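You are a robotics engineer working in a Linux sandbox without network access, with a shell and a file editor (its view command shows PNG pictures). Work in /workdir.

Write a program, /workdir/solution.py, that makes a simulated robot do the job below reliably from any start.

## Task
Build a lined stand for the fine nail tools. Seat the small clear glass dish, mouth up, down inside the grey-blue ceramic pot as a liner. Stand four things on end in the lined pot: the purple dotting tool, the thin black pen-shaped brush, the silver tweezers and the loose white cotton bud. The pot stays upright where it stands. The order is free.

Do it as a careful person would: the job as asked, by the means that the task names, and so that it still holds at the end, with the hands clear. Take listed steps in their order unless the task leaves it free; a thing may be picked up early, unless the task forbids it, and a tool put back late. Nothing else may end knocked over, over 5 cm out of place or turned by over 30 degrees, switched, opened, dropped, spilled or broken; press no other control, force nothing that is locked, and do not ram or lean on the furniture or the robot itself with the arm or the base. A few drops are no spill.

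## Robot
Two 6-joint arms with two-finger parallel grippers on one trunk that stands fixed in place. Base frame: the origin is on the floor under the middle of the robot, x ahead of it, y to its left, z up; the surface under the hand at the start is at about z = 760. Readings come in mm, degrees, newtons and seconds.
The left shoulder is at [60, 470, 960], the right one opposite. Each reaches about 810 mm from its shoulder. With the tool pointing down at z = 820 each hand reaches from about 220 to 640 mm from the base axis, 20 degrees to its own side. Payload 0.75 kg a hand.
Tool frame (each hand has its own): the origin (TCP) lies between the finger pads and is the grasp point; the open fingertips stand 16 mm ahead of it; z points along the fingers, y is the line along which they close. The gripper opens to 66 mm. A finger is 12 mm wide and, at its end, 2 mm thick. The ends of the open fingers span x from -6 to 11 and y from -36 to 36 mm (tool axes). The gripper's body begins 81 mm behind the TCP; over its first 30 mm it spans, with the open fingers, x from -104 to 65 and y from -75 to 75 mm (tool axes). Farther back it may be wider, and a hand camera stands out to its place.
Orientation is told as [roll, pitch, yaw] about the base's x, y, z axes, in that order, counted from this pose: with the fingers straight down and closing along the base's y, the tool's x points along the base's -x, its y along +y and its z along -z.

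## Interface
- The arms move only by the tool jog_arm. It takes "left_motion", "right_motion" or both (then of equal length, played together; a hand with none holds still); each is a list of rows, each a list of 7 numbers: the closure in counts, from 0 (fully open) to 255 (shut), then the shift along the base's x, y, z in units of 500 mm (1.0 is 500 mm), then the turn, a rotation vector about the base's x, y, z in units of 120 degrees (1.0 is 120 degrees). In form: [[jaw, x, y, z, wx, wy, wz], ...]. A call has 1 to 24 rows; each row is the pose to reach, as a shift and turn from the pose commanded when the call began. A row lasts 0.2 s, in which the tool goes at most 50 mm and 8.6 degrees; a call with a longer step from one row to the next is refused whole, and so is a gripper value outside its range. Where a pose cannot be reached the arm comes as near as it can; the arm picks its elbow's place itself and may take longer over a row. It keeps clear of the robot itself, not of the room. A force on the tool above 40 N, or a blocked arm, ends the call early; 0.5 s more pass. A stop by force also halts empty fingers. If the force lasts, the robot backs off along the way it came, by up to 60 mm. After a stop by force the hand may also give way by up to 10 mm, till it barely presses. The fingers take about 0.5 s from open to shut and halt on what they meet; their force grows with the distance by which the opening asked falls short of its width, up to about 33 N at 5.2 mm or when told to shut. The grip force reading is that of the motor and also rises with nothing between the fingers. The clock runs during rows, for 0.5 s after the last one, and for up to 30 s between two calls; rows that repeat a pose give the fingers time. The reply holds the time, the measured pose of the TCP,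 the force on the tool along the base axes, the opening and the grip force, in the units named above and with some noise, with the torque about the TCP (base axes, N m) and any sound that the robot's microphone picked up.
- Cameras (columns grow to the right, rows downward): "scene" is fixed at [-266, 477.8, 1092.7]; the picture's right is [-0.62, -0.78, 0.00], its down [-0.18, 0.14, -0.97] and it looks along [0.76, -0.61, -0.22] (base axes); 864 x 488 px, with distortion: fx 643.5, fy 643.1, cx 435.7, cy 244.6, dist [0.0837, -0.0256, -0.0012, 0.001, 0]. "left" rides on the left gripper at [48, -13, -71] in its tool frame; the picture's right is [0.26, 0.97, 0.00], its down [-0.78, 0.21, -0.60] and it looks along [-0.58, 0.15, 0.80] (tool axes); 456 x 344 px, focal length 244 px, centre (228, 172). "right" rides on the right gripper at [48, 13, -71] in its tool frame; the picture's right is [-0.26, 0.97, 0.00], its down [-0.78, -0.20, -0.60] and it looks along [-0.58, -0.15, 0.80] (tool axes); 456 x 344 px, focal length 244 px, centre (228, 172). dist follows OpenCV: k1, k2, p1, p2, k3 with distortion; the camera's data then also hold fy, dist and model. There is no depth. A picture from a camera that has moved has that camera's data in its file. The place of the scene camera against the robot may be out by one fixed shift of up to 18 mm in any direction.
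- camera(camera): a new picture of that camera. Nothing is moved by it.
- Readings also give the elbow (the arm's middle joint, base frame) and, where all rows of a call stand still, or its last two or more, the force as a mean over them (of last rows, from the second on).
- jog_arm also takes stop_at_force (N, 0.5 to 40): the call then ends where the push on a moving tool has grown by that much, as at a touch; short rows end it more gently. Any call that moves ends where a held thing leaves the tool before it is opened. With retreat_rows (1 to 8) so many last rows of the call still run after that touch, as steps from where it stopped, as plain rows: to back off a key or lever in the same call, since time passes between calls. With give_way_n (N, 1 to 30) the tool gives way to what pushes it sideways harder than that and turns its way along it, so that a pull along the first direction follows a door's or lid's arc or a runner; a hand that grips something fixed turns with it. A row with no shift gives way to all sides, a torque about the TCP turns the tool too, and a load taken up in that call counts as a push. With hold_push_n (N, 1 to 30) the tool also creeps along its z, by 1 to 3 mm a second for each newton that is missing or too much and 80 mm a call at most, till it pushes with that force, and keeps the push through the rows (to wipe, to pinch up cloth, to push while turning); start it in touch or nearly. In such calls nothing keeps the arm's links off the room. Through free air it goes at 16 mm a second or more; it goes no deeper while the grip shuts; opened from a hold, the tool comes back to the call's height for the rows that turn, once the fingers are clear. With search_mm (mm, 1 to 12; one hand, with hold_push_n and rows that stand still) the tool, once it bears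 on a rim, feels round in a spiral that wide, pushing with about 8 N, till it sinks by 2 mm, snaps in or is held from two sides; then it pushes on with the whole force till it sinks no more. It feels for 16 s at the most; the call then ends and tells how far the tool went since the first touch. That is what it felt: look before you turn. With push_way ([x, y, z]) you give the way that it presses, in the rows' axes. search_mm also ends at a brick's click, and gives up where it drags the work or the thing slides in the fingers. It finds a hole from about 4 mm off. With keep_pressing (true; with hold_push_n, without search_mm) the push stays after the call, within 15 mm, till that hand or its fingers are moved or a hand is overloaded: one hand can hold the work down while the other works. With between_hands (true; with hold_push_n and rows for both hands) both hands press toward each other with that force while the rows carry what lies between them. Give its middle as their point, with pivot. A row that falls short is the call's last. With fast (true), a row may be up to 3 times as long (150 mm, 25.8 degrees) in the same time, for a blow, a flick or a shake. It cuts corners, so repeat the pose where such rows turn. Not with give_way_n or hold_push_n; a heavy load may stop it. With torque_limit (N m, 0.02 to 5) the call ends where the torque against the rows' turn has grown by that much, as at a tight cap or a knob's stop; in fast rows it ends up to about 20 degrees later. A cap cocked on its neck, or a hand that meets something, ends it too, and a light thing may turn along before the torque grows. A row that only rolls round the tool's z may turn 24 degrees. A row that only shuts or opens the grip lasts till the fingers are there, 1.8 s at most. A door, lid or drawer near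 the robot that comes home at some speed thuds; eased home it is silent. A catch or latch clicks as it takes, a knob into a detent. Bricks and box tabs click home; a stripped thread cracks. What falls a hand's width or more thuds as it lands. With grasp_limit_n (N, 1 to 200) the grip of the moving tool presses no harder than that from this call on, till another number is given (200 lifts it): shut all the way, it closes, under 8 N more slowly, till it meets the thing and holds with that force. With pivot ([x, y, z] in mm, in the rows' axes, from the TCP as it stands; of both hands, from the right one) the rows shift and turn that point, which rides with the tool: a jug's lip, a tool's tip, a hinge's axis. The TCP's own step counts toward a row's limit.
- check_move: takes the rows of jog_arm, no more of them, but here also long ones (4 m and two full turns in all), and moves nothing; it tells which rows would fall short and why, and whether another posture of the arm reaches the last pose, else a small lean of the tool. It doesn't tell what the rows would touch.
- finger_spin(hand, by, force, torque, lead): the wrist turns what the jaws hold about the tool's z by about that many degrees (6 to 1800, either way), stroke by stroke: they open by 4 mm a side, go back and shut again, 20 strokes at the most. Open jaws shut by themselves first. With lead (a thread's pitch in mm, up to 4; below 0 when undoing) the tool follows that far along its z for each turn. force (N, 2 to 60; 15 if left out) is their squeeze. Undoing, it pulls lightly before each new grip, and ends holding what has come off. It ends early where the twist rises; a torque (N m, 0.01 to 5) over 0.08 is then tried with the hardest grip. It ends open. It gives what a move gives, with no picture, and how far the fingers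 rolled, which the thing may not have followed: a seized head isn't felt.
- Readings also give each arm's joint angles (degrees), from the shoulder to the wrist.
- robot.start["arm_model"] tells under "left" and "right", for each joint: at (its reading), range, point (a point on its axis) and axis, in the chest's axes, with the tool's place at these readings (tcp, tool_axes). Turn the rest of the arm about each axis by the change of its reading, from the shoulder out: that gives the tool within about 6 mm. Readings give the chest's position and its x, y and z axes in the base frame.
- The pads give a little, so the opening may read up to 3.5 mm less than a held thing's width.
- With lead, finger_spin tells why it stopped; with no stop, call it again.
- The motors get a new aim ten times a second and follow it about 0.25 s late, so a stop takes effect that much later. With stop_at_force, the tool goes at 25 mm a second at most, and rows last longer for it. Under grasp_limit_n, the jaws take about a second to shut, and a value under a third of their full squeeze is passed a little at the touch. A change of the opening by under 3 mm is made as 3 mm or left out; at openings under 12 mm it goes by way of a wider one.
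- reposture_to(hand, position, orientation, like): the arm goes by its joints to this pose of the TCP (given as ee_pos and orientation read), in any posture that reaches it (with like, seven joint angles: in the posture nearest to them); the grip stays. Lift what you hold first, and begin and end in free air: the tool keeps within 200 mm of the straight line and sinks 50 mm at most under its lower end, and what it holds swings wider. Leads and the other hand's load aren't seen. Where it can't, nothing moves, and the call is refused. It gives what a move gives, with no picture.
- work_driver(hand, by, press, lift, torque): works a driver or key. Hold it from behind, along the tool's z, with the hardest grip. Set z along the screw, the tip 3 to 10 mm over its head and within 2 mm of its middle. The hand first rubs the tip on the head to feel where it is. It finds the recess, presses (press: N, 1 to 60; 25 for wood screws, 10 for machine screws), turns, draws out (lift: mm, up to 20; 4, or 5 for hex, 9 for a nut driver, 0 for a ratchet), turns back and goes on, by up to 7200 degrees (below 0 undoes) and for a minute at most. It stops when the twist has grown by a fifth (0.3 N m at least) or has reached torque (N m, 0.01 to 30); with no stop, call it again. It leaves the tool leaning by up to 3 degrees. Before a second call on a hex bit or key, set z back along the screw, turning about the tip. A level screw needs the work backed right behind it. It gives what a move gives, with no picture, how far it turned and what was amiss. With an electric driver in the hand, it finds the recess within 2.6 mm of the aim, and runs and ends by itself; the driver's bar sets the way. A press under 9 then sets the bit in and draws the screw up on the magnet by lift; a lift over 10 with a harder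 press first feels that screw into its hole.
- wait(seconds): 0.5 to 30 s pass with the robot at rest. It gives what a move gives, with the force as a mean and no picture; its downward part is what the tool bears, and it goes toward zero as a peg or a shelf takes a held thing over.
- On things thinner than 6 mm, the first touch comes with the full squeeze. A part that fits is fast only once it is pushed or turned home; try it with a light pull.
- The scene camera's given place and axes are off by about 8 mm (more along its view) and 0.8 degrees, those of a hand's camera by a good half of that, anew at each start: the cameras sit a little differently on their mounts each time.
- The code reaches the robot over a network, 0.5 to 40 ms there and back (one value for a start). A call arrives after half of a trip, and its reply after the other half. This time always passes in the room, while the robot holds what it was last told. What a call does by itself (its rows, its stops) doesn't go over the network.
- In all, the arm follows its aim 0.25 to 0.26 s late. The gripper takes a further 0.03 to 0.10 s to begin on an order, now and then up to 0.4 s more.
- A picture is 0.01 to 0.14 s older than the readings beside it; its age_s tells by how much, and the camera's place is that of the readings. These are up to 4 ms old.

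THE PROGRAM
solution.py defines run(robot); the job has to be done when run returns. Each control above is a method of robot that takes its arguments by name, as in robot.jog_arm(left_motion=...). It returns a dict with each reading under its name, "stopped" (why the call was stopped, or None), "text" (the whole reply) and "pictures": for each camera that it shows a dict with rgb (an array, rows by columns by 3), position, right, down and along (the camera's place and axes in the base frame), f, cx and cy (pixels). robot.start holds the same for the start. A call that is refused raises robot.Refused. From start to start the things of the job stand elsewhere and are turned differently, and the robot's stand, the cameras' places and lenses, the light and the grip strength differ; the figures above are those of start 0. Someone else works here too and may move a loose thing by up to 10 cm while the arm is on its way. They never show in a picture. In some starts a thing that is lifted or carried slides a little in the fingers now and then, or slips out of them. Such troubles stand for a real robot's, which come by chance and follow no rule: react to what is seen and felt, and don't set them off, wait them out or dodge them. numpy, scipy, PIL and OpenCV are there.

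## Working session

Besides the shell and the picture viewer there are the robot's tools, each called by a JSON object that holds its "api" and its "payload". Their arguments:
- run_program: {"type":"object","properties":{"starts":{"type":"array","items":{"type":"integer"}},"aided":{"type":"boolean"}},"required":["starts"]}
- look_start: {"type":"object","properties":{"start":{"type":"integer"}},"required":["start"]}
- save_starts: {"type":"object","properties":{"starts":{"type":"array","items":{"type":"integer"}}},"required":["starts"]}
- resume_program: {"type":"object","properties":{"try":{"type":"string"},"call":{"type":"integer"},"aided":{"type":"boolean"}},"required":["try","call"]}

Start 0 reads:
time: 0.0
left_ee_pos: [312.2, 167.1, 1042.7]
left_orientation: [0.5, 0.5, 0.0]
left_ft_force: [0.4, -0.7, -0.8]
left_wrist_torque: [-0.04, -0.01, 0.0]
left_grip_width: 65.9
left_gripper_force: 0.1
left_joint angles: [50.2, 7.2, 0.0, 84.3, 0.1, 89.2, 50.1]
left_elbow: [121.9, 396.0, 1250.2]
right_ee_pos: [327.1, -135.5, 1052.0]
right_orientation: [-0.5, 0.4, 0.0]
right_ft_force: [-0.2, 0.2, -0.3]
right_wrist_torque: [0.03, -0.03, -0.04]
right_grip_width: 65.9
right_gripper_force: 0.0
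right_joint angles: [51.4, 14.1, 0.0, 72.9, 0.0, 93.7, 51.3]
right_elbow: [141.9, -367.9, 1235.9]
chest position: [0.0, 0.1, 959.8]
chest axes: [[1.0, 0.0, 0.0], [0.0, 1.0, 0.0], [0.0, 0.0, 1.0]]
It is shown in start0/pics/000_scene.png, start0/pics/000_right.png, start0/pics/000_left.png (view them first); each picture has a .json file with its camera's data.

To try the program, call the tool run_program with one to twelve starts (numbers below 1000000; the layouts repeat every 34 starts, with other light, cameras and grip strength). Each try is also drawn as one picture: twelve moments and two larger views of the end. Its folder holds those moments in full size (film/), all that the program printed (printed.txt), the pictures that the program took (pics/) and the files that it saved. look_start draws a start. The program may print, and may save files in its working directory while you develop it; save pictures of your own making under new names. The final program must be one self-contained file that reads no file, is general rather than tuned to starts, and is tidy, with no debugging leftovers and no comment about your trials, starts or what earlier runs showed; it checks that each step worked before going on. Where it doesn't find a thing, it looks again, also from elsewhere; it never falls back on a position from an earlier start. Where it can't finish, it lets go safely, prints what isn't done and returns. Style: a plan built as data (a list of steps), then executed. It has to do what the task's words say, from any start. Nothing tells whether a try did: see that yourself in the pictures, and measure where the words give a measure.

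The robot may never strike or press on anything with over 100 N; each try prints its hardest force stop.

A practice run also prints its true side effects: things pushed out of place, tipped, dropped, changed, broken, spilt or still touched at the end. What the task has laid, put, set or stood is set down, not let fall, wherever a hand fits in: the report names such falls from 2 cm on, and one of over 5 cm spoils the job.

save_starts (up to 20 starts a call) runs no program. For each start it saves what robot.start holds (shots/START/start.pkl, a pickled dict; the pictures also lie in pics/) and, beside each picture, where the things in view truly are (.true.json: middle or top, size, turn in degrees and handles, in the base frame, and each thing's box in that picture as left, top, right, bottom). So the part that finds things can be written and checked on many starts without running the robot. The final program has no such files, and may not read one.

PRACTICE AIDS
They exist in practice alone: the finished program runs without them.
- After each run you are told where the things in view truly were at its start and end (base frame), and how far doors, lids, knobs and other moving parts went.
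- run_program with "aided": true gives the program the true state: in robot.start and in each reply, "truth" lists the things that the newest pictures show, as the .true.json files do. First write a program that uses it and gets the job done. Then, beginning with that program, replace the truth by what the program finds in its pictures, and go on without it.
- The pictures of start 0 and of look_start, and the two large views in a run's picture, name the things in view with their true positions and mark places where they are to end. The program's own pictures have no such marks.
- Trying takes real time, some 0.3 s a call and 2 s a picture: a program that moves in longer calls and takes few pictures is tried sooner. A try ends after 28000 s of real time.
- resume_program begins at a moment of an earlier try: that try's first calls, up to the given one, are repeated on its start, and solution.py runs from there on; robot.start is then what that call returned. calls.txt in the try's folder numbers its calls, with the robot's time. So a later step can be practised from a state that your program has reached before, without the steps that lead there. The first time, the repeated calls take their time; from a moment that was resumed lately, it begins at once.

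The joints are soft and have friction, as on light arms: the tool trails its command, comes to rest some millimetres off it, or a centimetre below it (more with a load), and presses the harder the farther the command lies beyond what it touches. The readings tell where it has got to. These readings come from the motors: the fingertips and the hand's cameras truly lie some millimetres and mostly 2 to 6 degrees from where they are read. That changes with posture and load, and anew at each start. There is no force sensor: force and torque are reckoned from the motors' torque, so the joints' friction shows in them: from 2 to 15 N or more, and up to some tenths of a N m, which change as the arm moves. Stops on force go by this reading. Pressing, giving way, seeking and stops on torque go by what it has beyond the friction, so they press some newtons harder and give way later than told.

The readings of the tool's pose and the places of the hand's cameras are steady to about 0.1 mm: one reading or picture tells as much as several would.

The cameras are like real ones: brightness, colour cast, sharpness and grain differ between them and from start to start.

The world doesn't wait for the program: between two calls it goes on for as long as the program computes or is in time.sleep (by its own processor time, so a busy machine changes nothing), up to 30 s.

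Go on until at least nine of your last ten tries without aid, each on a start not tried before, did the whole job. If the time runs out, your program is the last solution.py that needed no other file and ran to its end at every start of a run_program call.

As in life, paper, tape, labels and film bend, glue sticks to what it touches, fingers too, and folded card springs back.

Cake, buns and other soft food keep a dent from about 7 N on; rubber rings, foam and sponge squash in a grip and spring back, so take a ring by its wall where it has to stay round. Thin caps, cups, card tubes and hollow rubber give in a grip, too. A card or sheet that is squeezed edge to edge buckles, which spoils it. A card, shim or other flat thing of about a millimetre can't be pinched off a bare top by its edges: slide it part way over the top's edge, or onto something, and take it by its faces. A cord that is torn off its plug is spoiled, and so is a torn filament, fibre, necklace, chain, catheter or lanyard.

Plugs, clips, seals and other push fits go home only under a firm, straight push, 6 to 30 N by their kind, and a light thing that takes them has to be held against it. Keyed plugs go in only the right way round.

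```bash
cd /workdir; ls -laR . | head -60; nproc; free -g; python3 -c "import cv2, numpy, scipy; print(cv2.__version__, numpy.__version__, scipy.__version__)"
```

```text
.:
total 16
drwxr-xr-x  4 agent agent 4096 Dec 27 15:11 .
drwxr-xr-x 22 root  root  4096 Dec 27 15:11 ..
drwxr-xr-x  2 agent agent 4096 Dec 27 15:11 pics
drwxr-xr-x  3 agent agent 4096 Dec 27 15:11 start0

./pics:
total 8
drwxr-xr-x 2 agent agent 4096 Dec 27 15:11 .
drwxr-xr-x 4 agent agent 4096 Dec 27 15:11 ..

./start0:
total 12
drwxr-xr-x 3 agent agent 4096 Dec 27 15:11 .
drwxr-xr-x 4 agent agent 4096 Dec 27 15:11 ..
drwxr-xr-x 2 agent agent 4096 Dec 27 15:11 pics

./start0/pics:
total 928
drwxr-xr-x 2 agent agent   4096 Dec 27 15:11 .
drwxr-xr-x 3 agent agent   4096 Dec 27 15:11 ..
-rw-r--r-- 1 agent agent    196 Jan  1  1970 000_left.json
-rw-r--r-- 1 agent agent 202036 Jan  1  1970 000_left.png
-rw-r--r-- 1 agent agent    199 Jan  1  1970 000_right.json
-rw-r--r-- 1 agent agent 192716 Jan  1  1970 000_right.png
-rw-r--r-- 1 agent agent    275 Jan  1  1970 000_scene.json
-rw-r--r-- 1 agent agent 527480 Jan  1  1970 000_scene.png
2
               total        used        free      shared  buff/cache   available
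Mem:               3           0           3           0           0           3
Swap:              0           0           0
4.12.0 2.3.5 1.16.1
```

View /workdir/start0/pics/000_scene.png

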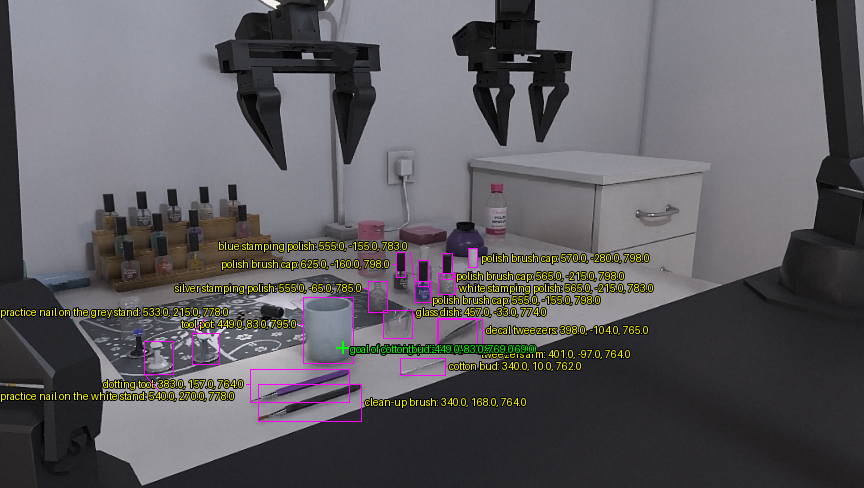

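View /workdir/start0/pics/000_right.png

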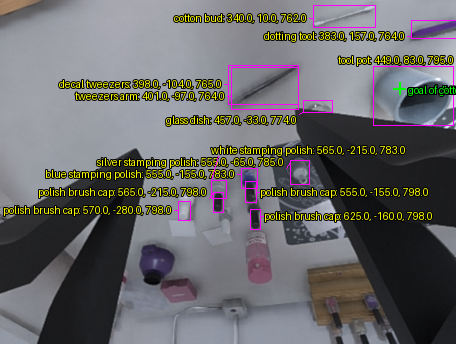

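View /workdir/start0/pics/000_left.png

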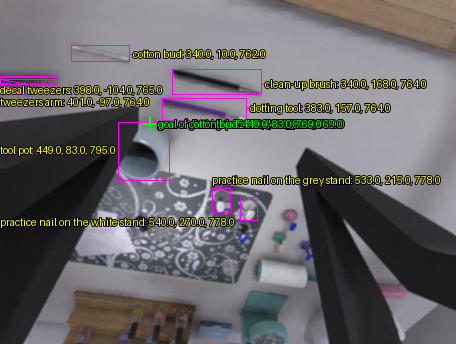

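{"api": "save_starts", "payload": {"starts": [0,1,2,3,4,5,6,7,8,9,10,11,12,13,14,15,16,17,18,19]}}

```text
shots/0: start.pkl, pics/000_scene.true.json, pics/000_right.true.json, pics/000_left.true.json
shots/1: start.pkl, pics/000_scene.true.json, pics/000_right.true.json, pics/000_left.true.json
shots/2: start.pkl, pics/000_scene.true.json, pics/000_right.true.json, pics/000_left.true.json
shots/3: start.pkl, pics/000_scene.true.json, pics/000_right.true.json, pics/000_left.true.json
shots/4: start.pkl, pics/000_scene.true.json, pics/000_right.true.json, pics/000_left.true.json
shots/5: start.pkl, pics/000_scene.true.json, pics/000_right.true.json, pics/000_left.true.json
shots/6: start.pkl, pics/000_scene.true.json, pics/000_right.true.json, pics/000_left.true.json
shots/7: start.pkl, pics/000_scene.true.json, pics/000_right.true.json, pics/000_left.true.json
shots/8: start.pkl, pics/000_scene.true.json, pics/000_right.true.json, pics/000_left.true.json
shots/9: start.pkl, pics/000_scene.true.json, pics/000_right.true.json, pics/000_left.true.json
shots/10: start.pkl, pics/000_scene.true.json, pics/000_right.true.json, pics/000_left.true.json
shots/11: start.pkl, pics/000_scene.true.json, pics/000_right.true.json, pics/000_left.true.json
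shots/12: start.pkl, pics/000_scene.true.json, pics/000_right.true.json, pics/000_left.true.json
shots/13: start.pkl, pics/000_scene.true.json, pics/000_right.true.json, pics/000_left.true.json
shots/14: start.pkl, pics/000_scene.true.json, pics/000_right.true.json, pics/000_left.true.json
shots/15: start.pkl, pics/000_scene.true.json, pics/000_right.true.json, pics/000_left.true.json
shots/16: start.pkl, pics/000_scene.true.json, pics/000_right.true.json, pics/000_left.true.json
shots/17: start.pkl, pics/000_scene.true.json, pics/000_right.true.json, pics/000_left.true.json
shots/18: start.pkl, pics/000_scene.true.json, pics/000_right.true.json, pics/000_left.true.json
shots/19: start.pkl, pics/000_scene.true.json, pics/000_right.true.json, pics/000_left.true.json
```

```bash
cd /workdir; cat start0/pics/*.json; ls -R shots | head -30
```

```text
{"position": [264.0, 154.3, 1114.2], "right": [-0.2542, 0.9671, 0.0103], "down": [0.7812, 0.1991, 0.5916], "along": [0.5701, 0.1584, -0.8062], "f": 244.5, "cx": 228.0, "cy": 172.0, "age_s": 0.117}{"position": [279.6, -122.4, 1123.3], "right": [0.2567, 0.9665, -0.0111], "down": [0.7802, -0.2003, 0.5925], "along": [0.5704, -0.1607, -0.8055], "f": 244.5, "cx": 228.0, "cy": 172.0, "age_s": 0.126}{"position": [-266.0, 477.8, 1092.7], "right": [-0.6228, -0.7824, 0.0], "down": [-0.1752, 0.1395, -0.9746], "along": [0.7625, -0.607, -0.2239], "f": 643.5, "cx": 435.7, "cy": 244.6, "fy": 643.1, "dist": [0.0837, -0.0256, -0.0012, 0.001, 0], "model": "radial", "age_s": 0.138}shots:
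0
1
10
11
12
13
14
15
16
17
18
19
2
3
4
5
6
7
8
9

shots/0:
pics
start.pkl

shots/0/pics:
000_left.json
000_left.png
000_left.true.json
```

{"api": "save_starts", "payload": {"starts": [20,21,22,23,24,25,26,27,28,29,30,31,32,33]}}

```text
shots/20: start.pkl, pics/000_scene.true.json, pics/000_right.true.json, pics/000_left.true.json
shots/21: start.pkl, pics/000_scene.true.json, pics/000_right.true.json, pics/000_left.true.json
shots/22: start.pkl, pics/000_scene.true.json, pics/000_right.true.json, pics/000_left.true.json
shots/23: start.pkl, pics/000_scene.true.json, pics/000_right.true.json, pics/000_left.true.json
shots/24: start.pkl, pics/000_scene.true.json, pics/000_right.true.json, pics/000_left.true.json
shots/25: start.pkl, pics/000_scene.true.json, pics/000_right.true.json, pics/000_left.true.json
shots/26: start.pkl, pics/000_scene.true.json, pics/000_right.true.json, pics/000_left.true.json
shots/27: start.pkl, pics/000_scene.true.json, pics/000_right.true.json, pics/000_left.true.json
shots/28: start.pkl, pics/000_scene.true.json, pics/000_right.true.json, pics/000_left.true.json
shots/29: start.pkl, pics/000_scene.true.json, pics/000_right.true.json, pics/000_left.true.json
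shots/30: start.pkl, pics/000_scene.true.json, pics/000_right.true.json, pics/000_left.true.json
shots/31: start.pkl, pics/000_scene.true.json, pics/000_right.true.json, pics/000_left.true.json
shots/32: start.pkl, pics/000_scene.true.json, pics/000_right.true.json, pics/000_left.true.json
shots/33: start.pkl, pics/000_scene.true.json, pics/000_right.true.json, pics/000_left.true.json
```

```bash
cd /workdir; cat shots/0/pics/000_scene.true.json; echo; python3 -c "
import pickle
s=pickle.load(open('shots/0/start.pkl','rb'))
for k,v in s.items():
    if k=='pictures':
        for c,p in v.items(): print(c,{a:(b if a!='rgb' else b.shape) for a,b in p.items()})
    else: print(k,repr(v))
"
```

```text
{"time_s": 0.0, "things": [{"name": "glass dish", "centre": [457.0, -33.0, 774.0], "size": [42.0, 41.0, 28.0], "yaw": -80.0, "tilt": 0, "foot_top_z": [760.0, 788.0], "box": [383, 310, 412, 338]}, {"name": "tool pot", "centre": [449.0, 83.0, 795.0], "size": [64.0, 62.0, 70.0], "yaw": -166.0, "tilt": 0, "foot_top_z": [760.0, 830.0], "box": [303, 297, 353, 363]}, {"name": "dotting tool", "centre": [383.0, 157.0, 764.0], "size": [7.0, 8.0, 125.0], "yaw": -90.0, "tilt": 90, "foot_top_z": [760.0, 767.0], "box": [250, 369, 349, 402]}, {"name": "clean-up brush", "centre": [340.0, 168.0, 764.0], "size": [7.0, 8.0, 125.0], "yaw": -90.0, "tilt": 90, "foot_top_z": [760.0, 767.0], "box": [258, 384, 361, 421]}, {"name": "decal tweezers", "centre": [398.0, -104.0, 765.0], "size": [110.0, 5.0, 9.0], "yaw": -73.0, "tilt": 2, "foot_top_z": [758.0, 771.0], "box": [438, 319, 482, 346]}, {"name": "cotton bud", "centre": [340.0, 10.0, 762.0], "size": [4.0, 5.0, 74.0], "yaw": 0.0, "tilt": 90, "foot_top_z": [760.0, 764.0], "box": [400, 358, 445, 375]}, {"name": "tweezers arm", "centre": [401.0, -97.0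, 764.0], "moves": "turns", "axis": [0.01, -0.03, -1.0], "pivot": [385.0, -51.0, 758.0], "now": -0.0, "shut_open": [0.0, 4.0], "box": [437, 318, 477, 346]}, {"name": "polish brush cap", "centre": [555.0, -155.0, 798.0], "size": [16.0, 16.0, 61.0], "yaw": -115.0, "tilt": 0, "foot_top_z": [767.0, 828.0], "box": [418, 260, 428, 286]}, {"name": "polish brush cap", "centre": [565.0, -215.0, 798.0], "size": [16.0, 16.0, 61.0], "yaw": -101.0, "tilt": 0, "foot_top_z": [767.0, 828.0], "box": [442, 253, 452, 279]}, {"name": "practice nail on the grey stand", "centre": [533.0, 215.0, 778.0], "size": [32.0, 32.0, 33.0], "yaw": -78.0, "tilt": 0, "foot_top_z": [761.0, 795.0], "box": [192, 333, 219, 364]}, {"name": "blue stamping polish", "centre": [555.0, -155.0, 783.0], "size": [28.0, 28.0, 47.0], "yaw": -115.0, "tilt": 0, "foot_top_z": [760.0, 807.0], "box": [414, 281, 431, 302]}, {"name": "silver stamping polish", "centre": [555.0, -65.0, 785.0], "size": [28.0, 28.0, 47.0], "yaw": -80.0, "tilt": 0, "foot_top_z": [761.0, 808.0], "box": [368, 281, 387, 312]}, {"name": "polish brush cap", "centre": [570.0, -280.0, 798.0], "size": [16.0, 16.0, 61.0], "yaw": -59.0, "tilt": 0, "foot_top_z": [767.0, 828.0], "box": [468, 248, 477, 267]}, {"name": "practice nail on the white stand", "centre": [540.0, 270.0, 778.0], "size": [32.0, 32.0, 33.0], "yaw": -95.0, "tilt": 0, "foot_top_z": [761.0, 795.0], "box": [144, 341, 173, 374]}, {"name": "white stamping polish", "centre": [565.0, -215.0, 783.0], "size": [28.0, 28.0, 47.0], "yaw": -101.0, "tilt": 0, "foot_top_z": [760.0, 807.0], "box": [438, 273, 455, 294]}, {"name": "polish brush cap", "centre": [625.0, -160.0, 798.0], "size": [16.0, 16.0, 61.0], "yaw": -87.0, "tilt": 0, "foot_top_z": [767.0, 828.0], "box": [396, 252, 405, 277]}]}
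stopped None
text 'time: 0.0\nleft_ee_pos: [312.2, 167.1, 1042.7]\nleft_orientation: [0.5, 0.5, 0.0]\nleft_ft_force: [0.4, -0.7, -0.8]\nleft_wrist_torque: [-0.04, -0.01, 0.0]\nleft_grip_width: 65.9\nleft_gripper_force: 0.1\nleft_joint angles: [50.2, 7.2, 0.0, 84.3, 0.1, 89.2, 50.1]\nleft_elbow: [121.9, 396.0, 1250.2]\nright_ee_pos: [327.1, -135.5, 1052.0]\nright_orientation: [-0.5, 0.4, 0.0]\nright_ft_force: [-0.2, 0.2, -0.3]\nright_wrist_torque: [0.03, -0.03, -0.04]\nright_grip_width: 65.9\nright_gripper_force: 0.0\nright_joint angles: [51.4, 14.1, 0.0, 72.9, 0.0, 93.7, 51.3]\nright_elbow: [141.9, -367.9, 1235.9]\nchest position: [0.0, 0.1, 959.8]\nchest axes: [[1.0, 0.0, 0.0], [0.0, 1.0, 0.0], [0.0, 0.0, 1.0]]'
time 0.0
left_ee_pos [312.2, 167.1, 1042.7]
left_orientation [0.5, 0.5, 0.0]
left_ft_force [0.4, -0.7, -0.8]
left_wrist_torque [-0.04, -0.01, 0.0]
left_grip_width 65.9
left_gripper_force 0.1
left_joint angles [50.2, 7.2, 0.0, 84.3, 0.1, 89.2, 50.1]
left_elbow [121.9, 396.0, 1250.2]
right_ee_pos [327.1, -135.5, 1052.0]
right_orientation [-0.5, 0.4, 0.0]
right_ft_force [-0.2, 0.2, -0.3]
right_wrist_torque [0.03, -0.03, -0.04]
right_grip_width 65.9
right_gripper_force 0.0
right_joint angles [51.4, 14.1, 0.0, 72.9, 0.0, 93.7, 51.3]
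right_elbow [141.9, -367.9, 1235.9]
chest position [0.0, 0.1, 959.8]
chest axes [[1.0, 0.0, 0.0], [0.0, 1.0, 0.0], [0.0, 0.0, 1.0]]
scene {'position': array([-266. ,  477.8, 1092.7]), 'right': array([-0.6228, -0.7824,  0.    ]), 'down': array([-0.1752,  0.1395, -0.9746]), 'along': array([ 0.7625, -0.607 , -0.2239]), 'f': 643.5, 'cx': 435.7, 'cy': 244.6, 'fy': 643.1, 'dist': array([ 0.0837, -0.0256, -0.0012,  0.001 ,  0.    ]), 'model': 'radial', 'age_s': 0.138, 'rgb': (488, 864, 3)}
right {'position': array([ 279.6, -122.4, 1123.3]), 'right': array([ 0.2567,  0.9665, -0.0111]), 'down': array([ 0.7802, -0.2003,  0.5925]), 'along': array([ 0.5704, -0.1607, -0.8055]), 'f': 244.5, 'cx': 228.0, 'cy': 172.0, 'age_s': 0.126, 'rgb': (344, 456, 3)}
left {'position': array([ 264. ,  154.3, 1114.2]), 'right': array([-0.2542,  0.9671,  0.0103]), 'down': array([0.7812, 0.1991, 0.5916]), 'along': array([ 0.5701,  0.1584, -0.8062]), 'f': 244.5, 'cx': 228.0, 'cy': 172.0, 'age_s': 0.117, 'rgb': (344, 456, 3)}
arm_model {'left': {'at': [50.18, 7.16, 0.0, 84.32, 0.09, 89.21, 50.09], 'range': [[-175.0, 175.0], [-104.0, 70.0], [0.0, 0.0], [2.0, 178.0], [-175.0, 175.0], [-105.0, 126.0], [-175.0, 175.0]], 'point': [[60.0, 470.0, -48.1], [60.0, 470.0, 0.0], [60.0, 470.0, 0.0], [121.8, 395.9, 290.2], [249.8, 242.3, 285.0], [313.9, 165.6, 282.4], [312.9, 166.4, 177.7]], 'axis': [[0.0, 0.0, -1.0], [0.768, 0.6404, 0.0], [0.0, 0.0, 0.0], [0.768, 0.6404, 0.0], [-0.6402, 0.7678, 0.026], [0.768, 0.6404, -0.0016], [0.009, -0.0083, 0.9999]], 'slides': [False, False, False, False, False, False, False], 'tcp': [312.1, 167.2, 82.7], 'tool_axes': [[-1.0, 0.0006, 0.0082], [0.0007, 1.0, 0.0083], [-0.0082, 0.0083, -0.9999]]}, 'right': {'at': [51.38, 14.12, 0.0, 72.9, 0.02, 93.67, 51.31], 'range': [[-175.0, 175.0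], [-104.0, 70.0], [0.0, 0.0], [2.0, 178.0], [-175.0, 175.0], [-105.0, 126.0], [-175.0, 175.0]], 'point': [[60.0, -470.0, -48.0], [60.0, -470.0, 0.0], [60.0, -470.0, 0.0], [141.7, -367.7, 276.4], [266.4, -211.6, 286.8], [328.7, -133.6, 292.0], [327.9, -134.6, 187.2]], 'axis': [[0.0, 0.0, 1.0], [-0.7813, 0.6241, 0.0], [0.0, 0.0, 0.0], [-0.7813, 0.6241, 0.0], [0.6233, 0.7803, 0.0519], [-0.7813, 0.6241, 0.0003], [-0.0078, -0.0093, -0.9999]], 'slides': [False, False, False, False, False, False, False], 'tcp': [327.2, -135.4, 92.2], 'tool_axes': [[-1.0, -0.0005, 0.007], [-0.0005, 1.0, -0.0093], [-0.007, -0.0093, -0.9999]]}}
```

```bash
cd /workdir; mkdir -p dev; cat > dev/tab.py <<'E'
import json,pickle
names=['glass dish','tool pot','dotting tool','clean-up brush','decal tweezers','cotton bud']
for s in range(34):
    T={}
    for c in ['scene','left','right']:
        for t in json.load(open(f'shots/{s}/pics/000_{c}.true.json'))['things']:
            T.setdefault(t['name'],t)
    st=pickle.load(open(f'shots/{s}/start.pkl','rb'))
    print(s,'L',st['left_ee_pos'],st['left_orientation'],'R',st['right_ee_pos'],st['right_orientation'],st['pictures']['scene']['position'],st['chest position'])
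    for n in names:
        if n in T: t=T[n]; print('   ',n,t['centre'],t['size'],t['yaw'],t['tilt'],t['foot_top_z'])
        else: print('   ',n,None)
    print('    others',sorted(set(T)-set(names))) if s<2 else None
E
python3 dev/tab.py
```

```text
0 L [312.2, 167.1, 1042.7] [0.5, 0.5, 0.0] R [327.1, -135.5, 1052.0] [-0.5, 0.4, 0.0] [-266.   477.8 1092.7] [0.0, 0.1, 959.8]
    glass dish [457.0, -33.0, 774.0] [42.0, 41.0, 28.0] -80.0 0 [760.0, 788.0]
    tool pot [449.0, 83.0, 795.0] [64.0, 62.0, 70.0] -166.0 0 [760.0, 830.0]
    dotting tool [383.0, 157.0, 764.0] [7.0, 8.0, 125.0] -90.0 90 [760.0, 767.0]
    clean-up brush [340.0, 168.0, 764.0] [7.0, 8.0, 125.0] -90.0 90 [760.0, 767.0]
    decal tweezers [398.0, -104.0, 765.0] [110.0, 5.0, 9.0] -73.0 2 [758.0, 771.0]
    cotton bud [340.0, 10.0, 762.0] [4.0, 5.0, 74.0] 0.0 90 [760.0, 764.0]
    others ['blue stamping polish', 'polish brush cap', 'practice nail on the grey stand', 'practice nail on the white stand', 'silver stamping polish', 'tweezers arm', 'white stamping polish']
1 L [376.5, 182.3, 1015.8] [0.4, 0.5, -0.1] R [346.8, -72.6, 1038.4] [-0.7, 0.4, 0.1] [-553.6  617.1 1252.8] [0.0, 0.0, 960.0]
    glass dish [377.0, 9.0, 774.0] [42.0, 41.0, 28.0] 12.0 0 [760.0, 788.0]
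    tool pot [440.0, 104.0, 795.0] [64.0, 62.0, 70.0] 92.0 0 [760.0, 830.0]
    dotting tool [383.0, 157.0, 764.0] [7.0, 8.0, 125.0] -90.0 90 [760.0, 767.0]
    clean-up brush [340.0, 168.0, 764.0] [7.0, 8.0, 125.0] -90.0 90 [760.0, 767.0]
    decal tweezers [309.0, -152.0, 765.0] [110.0, 5.0, 9.0] -98.0 2 [758.0, 771.0]
    cotton bud [340.0, 10.0, 762.0] [4.0, 5.0, 74.0] 0.0 90 [760.0, 764.0]
    others ['blue stamping polish', 'polish brush cap', 'practice nail on the black stand', 'practice nail on the grey stand', 'practice nail on the pink stand', 'practice nail on the white stand', 'silver stamping polish', 'tweezers arm']
2 L [321.9, 149.0, 1050.2] [0.6, 0.4, 0.0] R [339.6, -100.0, 1015.3] [-0.7, 0.3, 0.0] [ 354.1  719.1 1269.3] [-0.0, 0.0, 960.2]
    glass dish [358.0, -10.0, 774.0] [42.0, 41.0, 28.0] -23.0 0 [760.0, 788.0]
    tool pot [503.0, 107.0, 795.0] [64.0, 62.0, 70.0] 96.0 0 [760.0, 830.0]
    dotting tool [433.0, 157.0, 764.0] [7.0, 8.0, 125.0] -90.0 90 [760.0, 767.0]
    clean-up brush [390.0, 167.0, 764.0] [7.0, 8.0, 125.0] -90.0 90 [760.0, 767.0]
    decal tweezers [491.0, -174.0, 765.0] [110.0, 5.0, 9.0] -56.0 2 [758.0, 771.0]
    cotton bud [390.0, 10.0, 762.0] [4.0, 5.0, 74.0] 0.0 90 [760.0, 764.0]
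3 L [364.9, 205.0, 1016.1] [0.4, 0.5, 0.0] R [331.5, -124.5, 1016.3] [-0.4, 0.4, 0.1] [ 438.1 -667.2 1191. ] [-0.1, -0.1, 960.0]
    glass dish [503.0, -22.0, 774.0] [42.0, 41.0, 28.0] 134.0 0 [760.0, 788.0]
    tool pot [493.0, 74.0, 795.0] [64.0, 62.0, 70.0] -54.0 0 [760.0, 830.0]
    dotting tool [433.0, 107.0, 764.0] [7.0, 8.0, 125.0] -90.0 90 [760.0, 767.0]
    clean-up brush [390.0, 118.0, 764.0] [7.0, 8.0, 125.0] -90.0 90 [760.0, 767.0]
    decal tweezers [425.0, -144.0, 765.0] [110.0, 5.0, 9.0] 41.0 2 [758.0, 771.0]
    cotton bud [390.0, -40.0, 762.0] [4.0, 5.0, 74.0] 0.0 90 [760.0, 764.0]
4 L [274.6, 94.3, 1082.0] [0.6, 0.3, 0.0] R [298.4, -190.9, 1095.4] [-0.5, 0.4, 0.2] [ 624.9 -658.2 1231.4] [0.1, 0.2, 960.0]
    glass dish [433.0, -162.0, 774.0] [42.0, 41.0, 28.0] 62.0 0 [760.0, 788.0]
    tool pot [554.0, -11.0, 795.0] [64.0, 62.0, 70.0] -150.0 0 [760.0, 830.0]
    dotting tool [483.0, 57.0, 764.0] [7.0, 8.0, 125.0] -90.0 90 [760.0, 767.0]
    clean-up brush [440.0, 68.0, 764.0] [7.0, 8.0, 125.0] -90.0 90 [760.0, 767.0]
    decal tweezers [339.0, -190.0, 765.0] [110.0, 5.0, 9.0] -94.0 2 [758.0, 771.0]
    cotton bud [440.0, -90.0, 762.0] [4.0, 5.0, 74.0] 0.0 90 [760.0, 764.0]
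5 L [319.1, 153.9, 1038.3] [0.6, 0.4, -0.1] R [338.0, -105.5, 1037.0] [-0.5, 0.4, 0.0] [ 787.3  555.6 1191.3] [-0.1, 0.3, 960.2]
    glass dish [311.0, -24.0, 774.0] [42.0, 41.0, 28.0] -165.0 0 [760.0, 788.0]
    tool pot [408.0, 45.0, 795.0] [64.0, 62.0, 70.0] -177.0 0 [760.0, 830.0]
    dotting tool [383.0, 157.0, 764.0] [7.0, 8.0, 125.0] -90.0 90 [760.0, 767.0]
    clean-up brush [340.0, 167.0, 764.0] [7.0, 8.0, 125.0] -90.0 90 [760.0, 767.0]
    decal tweezers [462.0, -107.0, 765.0] [110.0, 5.0, 9.0] 69.0 2 [758.0, 771.0]
    cotton bud [340.0, 10.0, 762.0] [4.0, 5.0, 74.0] 0.0 90 [760.0, 764.0]
6 L [314.5, 164.0, 1057.1] [0.6, 0.4, 0.0] R [281.6, -68.9, 1066.7] [-0.7, 0.4, 0.1] [ 849.4  886.  1228.1] [0.1, -0.1, 960.0]
    glass dish [377.0, -122.0, 774.0] [42.0, 41.0, 28.0] 124.0 0 [760.0, 788.0]
    tool pot [445.0, 115.0, 795.0] [64.0, 62.0, 70.0] 150.0 0 [760.0, 830.0]
    dotting tool [383.0, 157.0, 764.0] [7.0, 8.0, 125.0] -90.0 90 [760.0, 767.0]
    clean-up brush [340.0, 167.0, 764.0] [7.0, 8.0, 125.0] -90.0 90 [760.0, 767.0]
    decal tweezers [319.0, -124.0, 765.0] [110.0, 5.0, 9.0] 103.0 2 [758.0, 771.0]
    cotton bud [340.0, 10.0, 762.0] [4.0, 5.0, 74.0] 0.0 90 [760.0, 764.0]
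7 L [371.2, 192.7, 1015.7] [0.6, 0.5, -0.1] R [274.5, -93.9, 1088.4] [-0.6, 0.4, 0.1] [ 555.7 -687.1 1107.4] [-0.1, 0.1, 960.0]
    glass dish [402.0, -16.0, 774.0] [42.0, 41.0, 28.0] 162.0 0 [760.0, 788.0]
    tool pot [457.0, 115.0, 795.0] [64.0, 62.0, 70.0] 77.0 0 [760.0, 830.0]
    dotting tool [383.0, 157.0, 764.0] [7.0, 8.0, 125.0] -90.0 90 [760.0, 767.0]
    clean-up brush [340.0, 168.0, 764.0] [7.0, 8.0, 125.0] -90.0 90 [760.0, 767.0]
    decal tweezers [397.0, -184.0, 765.0] [110.0, 5.0, 9.0] -78.0 2 [758.0, 771.0]
    cotton bud [340.0, 10.0, 762.0] [4.0, 5.0, 74.0] 0.0 90 [760.0, 764.0]
8 L [308.3, 175.3, 1078.9] [0.4, 0.4, -0.1] R [273.6, -96.5, 1083.0] [-0.6, 0.3, 0.1] [-107.4 -527.8 1224.2] [-0.0, -0.0, 960.1]
    glass dish [441.0, -85.0, 774.0] [42.0, 41.0, 28.0] 13.0 0 [760.0, 788.0]
    tool pot [433.0, 133.0, 795.0] [64.0, 62.0, 70.0] 177.0 0 [760.0, 830.0]
    dotting tool [383.0, 157.0, 764.0] [7.0, 8.0, 125.0] -90.0 90 [760.0, 767.0]
    clean-up brush [340.0, 168.0, 764.0] [7.0, 8.0, 125.0] -90.0 90 [760.0, 767.0]
    decal tweezers [363.0, -158.0, 765.0] [110.0, 5.0, 9.0] -175.0 2 [758.0, 771.0]
    cotton bud [340.0, 10.0, 762.0] [4.0, 5.0, 74.0] 0.0 90 [760.0, 764.0]
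9 L [344.2, 238.2, 1083.4] [0.3, 0.6, -0.1] R [278.5, -81.0, 1066.0] [-0.6, 0.3, 0.0] [ 894.5  371.3 1155.1] [0.1, 0.1, 960.0]
    glass dish [462.0, 57.0, 774.0] [42.0, 41.0, 28.0] 129.0 0 [760.0, 788.0]
    tool pot [447.0, 147.0, 795.0] [64.0, 62.0, 70.0] 133.0 0 [760.0, 830.0]
    dotting tool [383.0, 157.0, 764.0] [7.0, 8.0, 125.0] -90.0 90 [760.0, 767.0]
    clean-up brush [340.0, 167.0, 764.0] [7.0, 8.0, 125.0] -90.0 90 [760.0, 767.0]
    decal tweezers [339.0, -150.0, 765.0] [110.0, 5.0, 9.0] 123.0 2 [758.0, 771.0]
    cotton bud [340.0, 10.0, 762.0] [4.0, 5.0, 74.0] 0.0 90 [760.0, 764.0]
10 L [334.3, 251.5, 1060.3] [0.3, 0.4, 0.0] R [341.6, -92.3, 1014.9] [-0.7, 0.5, 0.1] [-197.3  493.2 1217.8] [0.0, 0.1, 960.0]
    glass dish [455.0, 14.0, 774.0] [42.0, 41.0, 28.0] -177.0 0 [760.0, 788.0]
    tool pot [447.0, 148.0, 795.0] [64.0, 62.0, 70.0] 139.0 0 [760.0, 830.0]
    dotting tool [383.0, 157.0, 764.0] [7.0, 8.0, 125.0] -90.0 90 [760.0, 767.0]
    clean-up brush [340.0, 168.0, 764.0] [7.0, 8.0, 125.0] -90.0 90 [760.0, 767.0]
    decal tweezers [287.0, -45.0, 765.0] [110.0, 5.0, 9.0] -51.0 2 [758.0, 771.0]
    cotton bud [340.0, 10.0, 762.0] [4.0, 5.0, 74.0] 0.0 90 [760.0, 764.0]
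11 L [337.5, 246.8, 1089.9] [0.3, 0.5, -0.1] R [343.0, -85.3, 1015.5] [-0.5, 0.5, 0.0] [-262.2  459.2 1204.3] [0.0, 0.0, 960.1]
    glass dish [409.0, 7.0, 774.0] [42.0, 41.0, 28.0] -61.0 0 [760.0, 788.0]
    tool pot [445.0, 162.0, 795.0] [64.0, 62.0, 70.0] -4.0 0 [760.0, 830.0]
    dotting tool [383.0, 157.0, 764.0] [7.0, 8.0, 125.0] -90.0 90 [760.0, 767.0]
    clean-up brush [340.0, 168.0, 764.0] [7.0, 8.0, 125.0] -90.0 90 [760.0, 767.0]
    decal tweezers [373.0, -141.0, 765.0] [110.0, 5.0, 9.0] -32.0 2 [758.0, 771.0]
    cotton bud [340.0, 10.0, 762.0] [4.0, 5.0, 74.0] 0.0 90 [760.0, 764.0]
12 L [312.1, 168.6, 1096.0] [0.5, 0.4, -0.1] R [335.4, -112.9, 1015.6] [-0.5, 0.5, 0.2] [ 498.2 -631.8 1104.8] [-0.2, 0.1, 960.0]
    glass dish [486.0, -78.0, 774.0] [42.0, 41.0, 28.0] -1.0 0 [760.0, 788.0]
    tool pot [513.0, 101.0, 795.0] [64.0, 62.0, 70.0] 88.0 0 [760.0, 830.0]
    dotting tool [433.0, 107.0, 764.0] [7.0, 8.0, 125.0] -90.0 90 [760.0, 767.0]
    clean-up brush [390.0, 118.0, 764.0] [7.0, 8.0, 125.0] -90.0 90 [760.0, 767.0]
    decal tweezers [419.0, -67.0, 765.0] [110.0, 5.0, 9.0] 88.0 2 [758.0, 771.0]
    cotton bud [390.0, -40.0, 762.0] [4.0, 5.0, 74.0] 0.0 90 [760.0, 764.0]
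13 L [291.0, 202.3, 1124.5] [0.4, 0.2, -0.1] R [337.6, -106.3, 1036.2] [-0.6, 0.5, -0.1] [ 982.4 -294.5 1186.9] [0.1, -0.1, 960.0]
    glass dish [495.0, -67.0, 774.0] [42.0, 41.0, 28.0] -17.0 0 [760.0, 788.0]
    tool pot [500.0, 61.0, 795.0] [64.0, 62.0, 70.0] 111.0 0 [760.0, 830.0]
    dotting tool [433.0, 207.0, 764.0] [7.0, 8.0, 125.0] -90.0 90 [760.0, 767.0]
    clean-up brush [390.0, 217.0, 764.0] [7.0, 8.0, 125.0] -90.0 90 [760.0, 767.0]
    decal tweezers [420.0, -170.0, 765.0] [110.0, 5.0, 9.0] -68.0 2 [758.0, 771.0]
    cotton bud [390.0, 60.0, 762.0] [4.0, 5.0, 74.0] 0.0 90 [760.0, 764.0]
14 L [314.1, 164.2, 1039.6] [0.6, 0.4, -0.1] R [269.2, -106.6, 1070.1] [-0.6, 0.2, 0.0] [ 601.4  679.8 1077.3] [-0.1, -0.1, 960.0]
    glass dish [380.0, -1.0, 774.0] [42.0, 41.0, 28.0] 95.0 0 [760.0, 788.0]
    tool pot [445.0, 109.0, 795.0] [64.0, 62.0, 70.0] -162.0 0 [760.0, 830.0]
    dotting tool [383.0, 157.0, 764.0] [7.0, 8.0, 125.0] -90.0 90 [760.0, 767.0]
    clean-up brush [340.0, 168.0, 764.0] [7.0, 8.0, 125.0] -90.0 90 [760.0, 767.0]
    decal tweezers [382.0, -157.0, 765.0] [110.0, 5.0, 9.0] 150.0 2 [758.0, 771.0]
    cotton bud [340.0, 10.0, 762.0] [4.0, 5.0, 74.0] 0.0 90 [760.0, 764.0]
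15 L [310.3, 173.0, 1116.4] [0.4, 0.4, 0.0] R [276.0, -87.8, 1056.0] [-0.6, 0.2, 0.1] [ 622.4  696.5 1123.5] [0.0, -0.0, 960.0]
    glass dish [397.0, 20.0, 774.0] [42.0, 41.0, 28.0] -127.0 0 [760.0, 788.0]
    tool pot [457.0, 131.0, 795.0] [64.0, 62.0, 70.0] 37.0 0 [760.0, 830.0]
    dotting tool [383.0, 157.0, 764.0] [7.0, 8.0, 125.0] -90.0 90 [760.0, 767.0]
    clean-up brush [340.0, 168.0, 764.0] [7.0, 8.0, 125.0] -90.0 90 [760.0, 767.0]
    decal tweezers [451.0, -157.0, 765.0] [110.0, 5.0, 9.0] -38.0 2 [758.0, 771.0]
    cotton bud [340.0, 10.0, 762.0] [4.0, 5.0, 74.0] 0.0 90 [760.0, 764.0]
16 L [335.1, 115.3, 1015.4] [0.7, 0.5, -0.1] R [274.9, -92.1, 1088.0] [-0.6, 0.3, 0.0] [ 714.6 -523.9 1201.6] [0.1, -0.0, 960.1]
    glass dish [460.0, -57.0, 774.0] [42.0, 41.0, 28.0] 150.0 0 [760.0, 788.0]
    tool pot [502.0, 63.0, 795.0] [64.0, 62.0, 70.0] -127.0 0 [760.0, 830.0]
    dotting tool [433.0, 107.0, 764.0] [7.0, 8.0, 125.0] -90.0 90 [760.0, 767.0]
    clean-up brush [390.0, 117.0, 764.0] [7.0, 8.0, 125.0] -90.0 90 [760.0, 767.0]
    decal tweezers [333.0, -118.0, 765.0] [110.0, 5.0, 9.0] -63.0 2 [758.0, 771.0]
    cotton bud [390.0, -40.0, 762.0] [4.0, 5.0, 74.0] 0.0 90 [760.0, 764.0]
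17 L [354.2, 223.0, 1071.9] [0.3, 0.4, 0.0] R [345.1, -79.4, 1014.9] [-0.7, 0.4, 0.1] [-251.8  483.1 1084.1] [0.1, 0.1, 960.0]
    glass dish [480.0, 8.0, 774.0] [42.0, 41.0, 28.0] 98.0 0 [760.0, 788.0]
    tool pot [461.0, 91.0, 795.0] [64.0, 62.0, 70.0] 118.0 0 [760.0, 830.0]
    dotting tool [383.0, 157.0, 764.0] [7.0, 8.0, 125.0] -90.0 90 [760.0, 767.0]
    clean-up brush [340.0, 168.0, 764.0] [7.0, 8.0, 125.0] -90.0 90 [760.0, 767.0]
    decal tweezers [359.0, -203.0, 765.0] [110.0, 5.0, 9.0] -20.0 2 [758.0, 771.0]
    cotton bud [340.0, 10.0, 762.0] [4.0, 5.0, 74.0] 0.0 90 [760.0, 764.0]
18 L [270.2, 105.0, 1059.4] [0.6, 0.5, 0.0] R [339.6, -99.1, 1015.0] [-0.6, 0.5, 0.1] [ 580.5 -585.1 1192.1] [-0.1, -0.1, 960.1]
    glass dish [437.0, -119.0, 774.0] [42.0, 41.0, 28.0] 161.0 0 [760.0, 788.0]
    tool pot [464.0, 5.0, 795.0] [64.0, 62.0, 70.0] 19.0 0 [760.0, 830.0]
    dotting tool [383.0, 157.0, 764.0] [7.0, 8.0, 125.0] -90.0 90 [760.0, 767.0]
    clean-up brush [340.0, 168.0, 764.0] [7.0, 8.0, 125.0] -90.0 90 [760.0, 767.0]
    decal tweezers [328.0, -55.0, 765.0] [110.0, 5.0, 9.0] -5.0 2 [758.0, 771.0]
    cotton bud [340.0, 10.0, 762.0] [4.0, 5.0, 74.0] 0.0 90 [760.0, 764.0]
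19 L [271.0, 104.5, 1090.3] [0.7, 0.5, -0.1] R [321.0, -150.0, 1061.1] [-0.4, 0.2, 0.0] [ 302.6 -713.2 1221.8] [0.0, 0.1, 959.9]
    glass dish [478.0, -191.0, 774.0] [42.0, 41.0, 28.0] 121.0 0 [760.0, 788.0]
    tool pot [484.0, -18.0, 795.0] [64.0, 62.0, 70.0] 34.0 0 [760.0, 830.0]
    dotting tool [433.0, 107.0, 764.0] [7.0, 8.0, 125.0] -90.0 90 [760.0, 767.0]
    clean-up brush [390.0, 118.0, 764.0] [7.0, 8.0, 125.0] -90.0 90 [760.0, 767.0]
    decal tweezers [376.0, -208.0, 765.0] [110.0, 5.0, 9.0] -44.0 2 [758.0, 771.0]
    cotton bud [390.0, -40.0, 762.0] [4.0, 5.0, 74.0] 0.0 90 [760.0, 764.0]
20 L [326.6, 136.8, 1015.7] [0.6, 0.5, 0.0] R [354.8, -221.4, 1016.8] [-0.4, 0.4, 0.1] [ 363.9  609.7 1180.5] [0.0, 0.0, 960.0]
    glass dish [450.0, -94.0, 774.0] [42.0, 41.0, 28.0] -136.0 0 [760.0, 788.0]
    tool pot [501.0, 3.0, 795.0] [64.0, 62.0, 70.0] 23.0 0 [760.0, 830.0]
    dotting tool [433.0, 57.0, 764.0] [7.0, 8.0, 125.0] -90.0 90 [760.0, 767.0]
    clean-up brush [390.0, 68.0, 764.0] [7.0, 8.0, 125.0] -90.0 90 [760.0, 767.0]
    decal tweezers [346.0, -137.0, 765.0] [110.0, 5.0, 9.0] 130.0 2 [758.0, 771.0]
    cotton bud [390.0, -90.0, 762.0] [4.0, 5.0, 74.0] 0.0 90 [760.0, 764.0]
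21 L [315.7, 161.1, 1058.3] [0.5, 0.4, 0.0] R [315.4, -160.5, 1037.9] [-0.5, 0.5, 0.1] [ 314.3 -683.2 1076.4] [0.2, -0.1, 960.0]
    glass dish [458.0, -15.0, 774.0] [42.0, 41.0, 28.0] -11.0 0 [760.0, 788.0]
    tool pot [488.0, 72.0, 795.0] [64.0, 62.0, 70.0] -176.0 0 [760.0, 830.0]
    dotting tool [433.0, 107.0, 764.0] [7.0, 8.0, 125.0] -90.0 90 [760.0, 767.0]
    clean-up brush [390.0, 118.0, 764.0] [7.0, 8.0, 125.0] -90.0 90 [760.0, 767.0]
    decal tweezers [407.0, -147.0, 765.0] [110.0, 5.0, 9.0] -1.0 2 [758.0, 771.0]
    cotton bud [390.0, -40.0, 762.0] [4.0, 5.0, 74.0] 0.0 90 [760.0, 764.0]
22 L [311.4, 168.3, 1085.2] [0.5, 0.5, -0.1] R [376.2, -183.7, 1016.7] [-0.4, 0.4, 0.1] [-132.8 -503.1 1105.6] [-0.1, -0.1, 959.9]
    glass dish [446.0, -42.0, 774.0] [42.0, 41.0, 28.0] -18.0 0 [760.0, 788.0]
    tool pot [493.0, 105.0, 795.0] [64.0, 62.0, 70.0] 87.0 0 [760.0, 830.0]
    dotting tool [433.0, 107.0, 764.0] [7.0, 8.0, 125.0] -90.0 90 [760.0, 767.0]
    clean-up brush [390.0, 117.0, 764.0] [7.0, 8.0, 125.0] -90.0 90 [760.0, 767.0]
    decal tweezers [359.0, -127.0, 765.0] [110.0, 5.0, 9.0] -132.0 2 [758.0, 771.0]
    cotton bud [390.0, -40.0, 762.0] [4.0, 5.0, 74.0] 0.0 90 [760.0, 764.0]
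23 L [330.6, 126.4, 1015.9] [0.6, 0.5, -0.1] R [322.9, -145.7, 1016.9] [-0.5, 0.3, 0.1] [ 717.6 -684.9 1261.2] [-0.1, 0.1, 959.9]
    glass dish [464.0, -49.0, 774.0] [42.0, 41.0, 28.0] 106.0 0 [760.0, 788.0]
    tool pot [503.0, 53.0, 795.0] [64.0, 62.0, 70.0] 103.0 0 [760.0, 830.0]
    dotting tool [433.0, 107.0, 764.0] [7.0, 8.0, 125.0] -90.0 90 [760.0, 767.0]
    clean-up brush [390.0, 117.0, 764.0] [7.0, 8.0, 125.0] -90.0 90 [760.0, 767.0]
    decal tweezers [534.0, -236.0, 765.0] [110.0, 5.0, 9.0] -63.0 2 [758.0, 771.0]
    cotton bud [390.0, -40.0, 762.0] [4.0, 5.0, 74.0] 0.0 90 [760.0, 764.0]
24 L [322.3, 147.3, 1053.7] [0.5, 0.4, 0.0] R [338.3, -103.6, 1015.7] [-0.6, 0.3, 0.0] [ 620.  -958.7 1248.5] [-0.2, -0.0, 959.8]
    glass dish [306.0, -52.0, 774.0] [42.0, 41.0, 28.0] 91.0 0 [760.0, 788.0]
    tool pot [433.0, 113.0, 795.0] [64.0, 62.0, 70.0] 3.0 0 [760.0, 830.0]
    dotting tool [383.0, 157.0, 764.0] [7.0, 8.0, 125.0] -90.0 90 [760.0, 767.0]
    clean-up brush [340.0, 168.0, 764.0] [7.0, 8.0, 125.0] -90.0 90 [760.0, 767.0]
    decal tweezers [429.0, -99.0, 765.0] [110.0, 5.0, 9.0] -76.0 2 [758.0, 771.0]
    cotton bud [340.0, 10.0, 762.0] [4.0, 5.0, 74.0] 0.0 90 [760.0, 764.0]
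25 L [312.2, 168.0, 1067.8] [0.6, 0.4, -0.1] R [276.6, -88.0, 1086.7] [-0.6, 0.2, -0.1] [ 530.4 -625.3 1244. ] [-0.0, -0.1, 960.0]
    glass dish [381.0, -3.0, 774.0] [42.0, 41.0, 28.0] -44.0 0 [760.0, 788.0]
    tool pot [462.0, 109.0, 795.0] [64.0, 62.0, 70.0] 110.0 0 [760.0, 830.0]
    dotting tool [383.0, 157.0, 764.0] [7.0, 8.0, 125.0] -90.0 90 [760.0, 767.0]
    clean-up brush [340.0, 167.0, 764.0] [7.0, 8.0, 125.0] -90.0 90 [760.0, 767.0]
    decal tweezers [367.0, -167.0, 765.0] [110.0, 5.0, 9.0] -80.0 2 [758.0, 771.0]
    cotton bud [340.0, 10.0, 762.0] [4.0, 5.0, 74.0] 0.0 90 [760.0, 764.0]
26 L [265.1, 118.9, 1081.8] [0.6, 0.2, 0.0] R [330.7, -126.8, 1016.1] [-0.5, 0.3, 0.1] [ 442.1  648.2 1101.5] [0.0, -0.1, 959.9]
    glass dish [443.0, -24.0, 774.0] [42.0, 41.0, 28.0] 3.0 0 [760.0, 788.0]
    tool pot [451.0, 90.0, 795.0] [64.0, 62.0, 70.0] -25.0 0 [760.0, 830.0]
    dotting tool [383.0, 57.0, 764.0] [7.0, 8.0, 125.0] -90.0 90 [760.0, 767.0]
    clean-up brush [340.0, 67.0, 764.0] [7.0, 8.0, 125.0] -90.0 90 [760.0, 767.0]
    decal tweezers [394.0, -179.0, 765.0] [110.0, 5.0, 9.0] -35.0 2 [758.0, 771.0]
    cotton bud [340.0, -90.0, 762.0] [4.0, 5.0, 74.0] 0.0 90 [760.0, 764.0]
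27 L [328.8, 131.4, 1016.3] [0.6, 0.4, -0.1] R [323.1, -144.7, 1016.2] [-0.5, 0.4, 0.0] [-136.7 -463.5 1242.7] [-0.1, -0.0, 960.1]
    glass dish [462.0, -174.0, 774.0] [42.0, 41.0, 28.0] 130.0 0 [760.0, 788.0]
    tool pot [514.0, 60.0, 795.0] [64.0, 62.0, 70.0] -78.0 0 [760.0, 830.0]
    dotting tool [433.0, 107.0, 764.0] [7.0, 8.0, 125.0] -90.0 90 [760.0, 767.0]
    clean-up brush [390.0, 117.0, 764.0] [7.0, 8.0, 125.0] -90.0 90 [760.0, 767.0]
    decal tweezers [338.0, -142.0, 765.0] [110.0, 5.0, 9.0] 146.0 2 [758.0, 771.0]
    cotton bud [390.0, -40.0, 762.0] [4.0, 5.0, 74.0] 0.0 90 [760.0, 764.0]
28 L [306.2, 178.6, 1093.1] [0.5, 0.4, 0.0] R [338.8, -101.7, 1037.4] [-0.5, 0.3, 0.1] [ 879.1  484.7 1155.6] [-0.0, -0.1, 960.0]
    glass dish [344.0, -88.0, 774.0] [42.0, 41.0, 28.0] 120.0 0 [760.0, 788.0]
    tool pot [467.0, 112.0, 795.0] [64.0, 62.0, 70.0] 80.0 0 [760.0, 830.0]
    dotting tool [383.0, 157.0, 764.0] [7.0, 8.0, 125.0] -90.0 90 [760.0, 767.0]
    clean-up brush [340.0, 167.0, 764.0] [7.0, 8.0, 125.0] -90.0 90 [760.0, 767.0]
    decal tweezers [484.0, -111.0, 765.0] [110.0, 5.0, 9.0] 77.0 2 [758.0, 771.0]
    cotton bud [340.0, 10.0, 762.0] [4.0, 5.0, 74.0] 0.0 90 [760.0, 764.0]
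29 L [320.7, 151.2, 1056.5] [0.6, 0.4, -0.1] R [368.3, -198.4, 1016.4] [-0.4, 0.5, 0.1] [ 334.6  702.1 1155. ] [-0.0, 0.1, 960.0]
    glass dish [423.0, -146.0, 774.0] [42.0, 41.0, 28.0] 152.0 0 [760.0, 788.0]
    tool pot [486.0, 106.0, 795.0] [64.0, 62.0, 70.0] 9.0 0 [760.0, 830.0]
    dotting tool [433.0, 107.0, 764.0] [7.0, 8.0, 125.0] -90.0 90 [760.0, 767.0]
    clean-up brush [390.0, 117.0, 764.0] [7.0, 8.0, 125.0] -90.0 90 [760.0, 767.0]
    decal tweezers [494.0, -153.0, 765.0] [110.0, 5.0, 9.0] -93.0 2 [758.0, 771.0]
    cotton bud [390.0, -40.0, 762.0] [4.0, 5.0, 74.0] 0.0 90 [760.0, 764.0]
30 L [341.3, 242.6, 1104.1] [0.4, 0.4, -0.1] R [346.5, -71.4, 1014.9] [-0.6, 0.4, 0.0] [ 838.5  545.9 1154.2] [-0.0, 0.1, 959.9]
    glass dish [477.0, 42.0, 774.0] [42.0, 41.0, 28.0] -18.0 0 [760.0, 788.0]
    tool pot [498.0, 139.0, 795.0] [64.0, 62.0, 70.0] -110.0 0 [760.0, 830.0]
    dotting tool [433.0, 207.0, 764.0] [7.0, 8.0, 125.0] -90.0 90 [760.0, 767.0]
    clean-up brush [390.0, 218.0, 764.0] [7.0, 8.0, 125.0] -90.0 90 [760.0, 767.0]
    decal tweezers [379.0, -132.0, 765.0] [110.0, 5.0, 9.0] -98.0 2 [758.0, 771.0]
    cotton bud [390.0, 60.0, 762.0] [4.0, 5.0, 74.0] 0.0 90 [760.0, 764.0]
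31 L [373.3, 189.1, 1016.5] [0.5, 0.4, -0.1] R [266.6, -114.0, 1067.2] [-0.6, 0.4, 0.1] [ 308.8 1024.7 1388.3] [0.1, -0.2, 960.1]
    glass dish [413.0, -118.0, 774.0] [42.0, 41.0, 28.0] -175.0 0 [760.0, 788.0]
    tool pot [415.0, 17.0, 795.0] [64.0, 62.0, 70.0] 74.0 0 [760.0, 830.0]
    dotting tool [383.0, 157.0, 764.0] [7.0, 8.0, 125.0] -90.0 90 [760.0, 767.0]
    clean-up brush [340.0, 167.0, 764.0] [7.0, 8.0, 125.0] -90.0 90 [760.0, 767.0]
    decal tweezers [327.0, 23.0, 765.0] [110.0, 5.0, 9.0] 91.0 2 [758.0, 771.0]
    cotton bud [340.0, 10.0, 762.0] [4.0, 5.0, 74.0] 0.0 90 [760.0, 764.0]
32 L [314.9, 162.9, 1093.3] [0.6, 0.4, -0.1] R [369.6, -194.7, 1016.5] [-0.4, 0.6, 0.1] [ 794.  -530.9 1066.7] [-0.1, -0.1, 960.0]
    glass dish [439.0, -91.0, 774.0] [42.0, 41.0, 28.0] -66.0 0 [760.0, 788.0]
    tool pot [514.0, 26.0, 795.0] [64.0, 62.0, 70.0] 8.0 0 [760.0, 830.0]
    dotting tool [433.0, 107.0, 764.0] [7.0, 8.0, 125.0] -90.0 90 [760.0, 767.0]
    clean-up brush [390.0, 117.0, 764.0] [7.0, 8.0, 125.0] -90.0 90 [760.0, 767.0]
    decal tweezers [322.0, -125.0, 765.0] [110.0, 5.0, 9.0] 77.0 2 [758.0, 771.0]
    cotton bud [390.0, -40.0, 762.0] [4.0, 5.0, 74.0] 0.0 90 [760.0, 764.0]
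33 L [329.9, 129.1, 1015.2] [0.7, 0.5, -0.1] R [262.3, -122.6, 1102.0] [-0.5, 0.5, 0.1] [-160.8  517.6 1141.4] [0.0, -0.0, 959.9]
    glass dish [466.0, 26.0, 774.0] [42.0, 41.0, 28.0] 102.0 0 [760.0, 788.0]
    tool pot [453.0, 144.0, 795.0] [64.0, 62.0, 70.0] -38.0 0 [760.0, 830.0]
    dotting tool [383.0, 107.0, 764.0] [7.0, 8.0, 125.0] -90.0 90 [760.0, 767.0]
    clean-up brush [340.0, 117.0, 764.0] [7.0, 8.0, 125.0] -90.0 90 [760.0, 767.0]
    decal tweezers [402.0, -180.0, 765.0] [110.0, 5.0, 9.0] 95.0 2 [758.0, 771.0]
    cotton bud [340.0, -40.0, 762.0] [4.0, 5.0, 74.0] 0.0 90 [760.0, 764.0]
```

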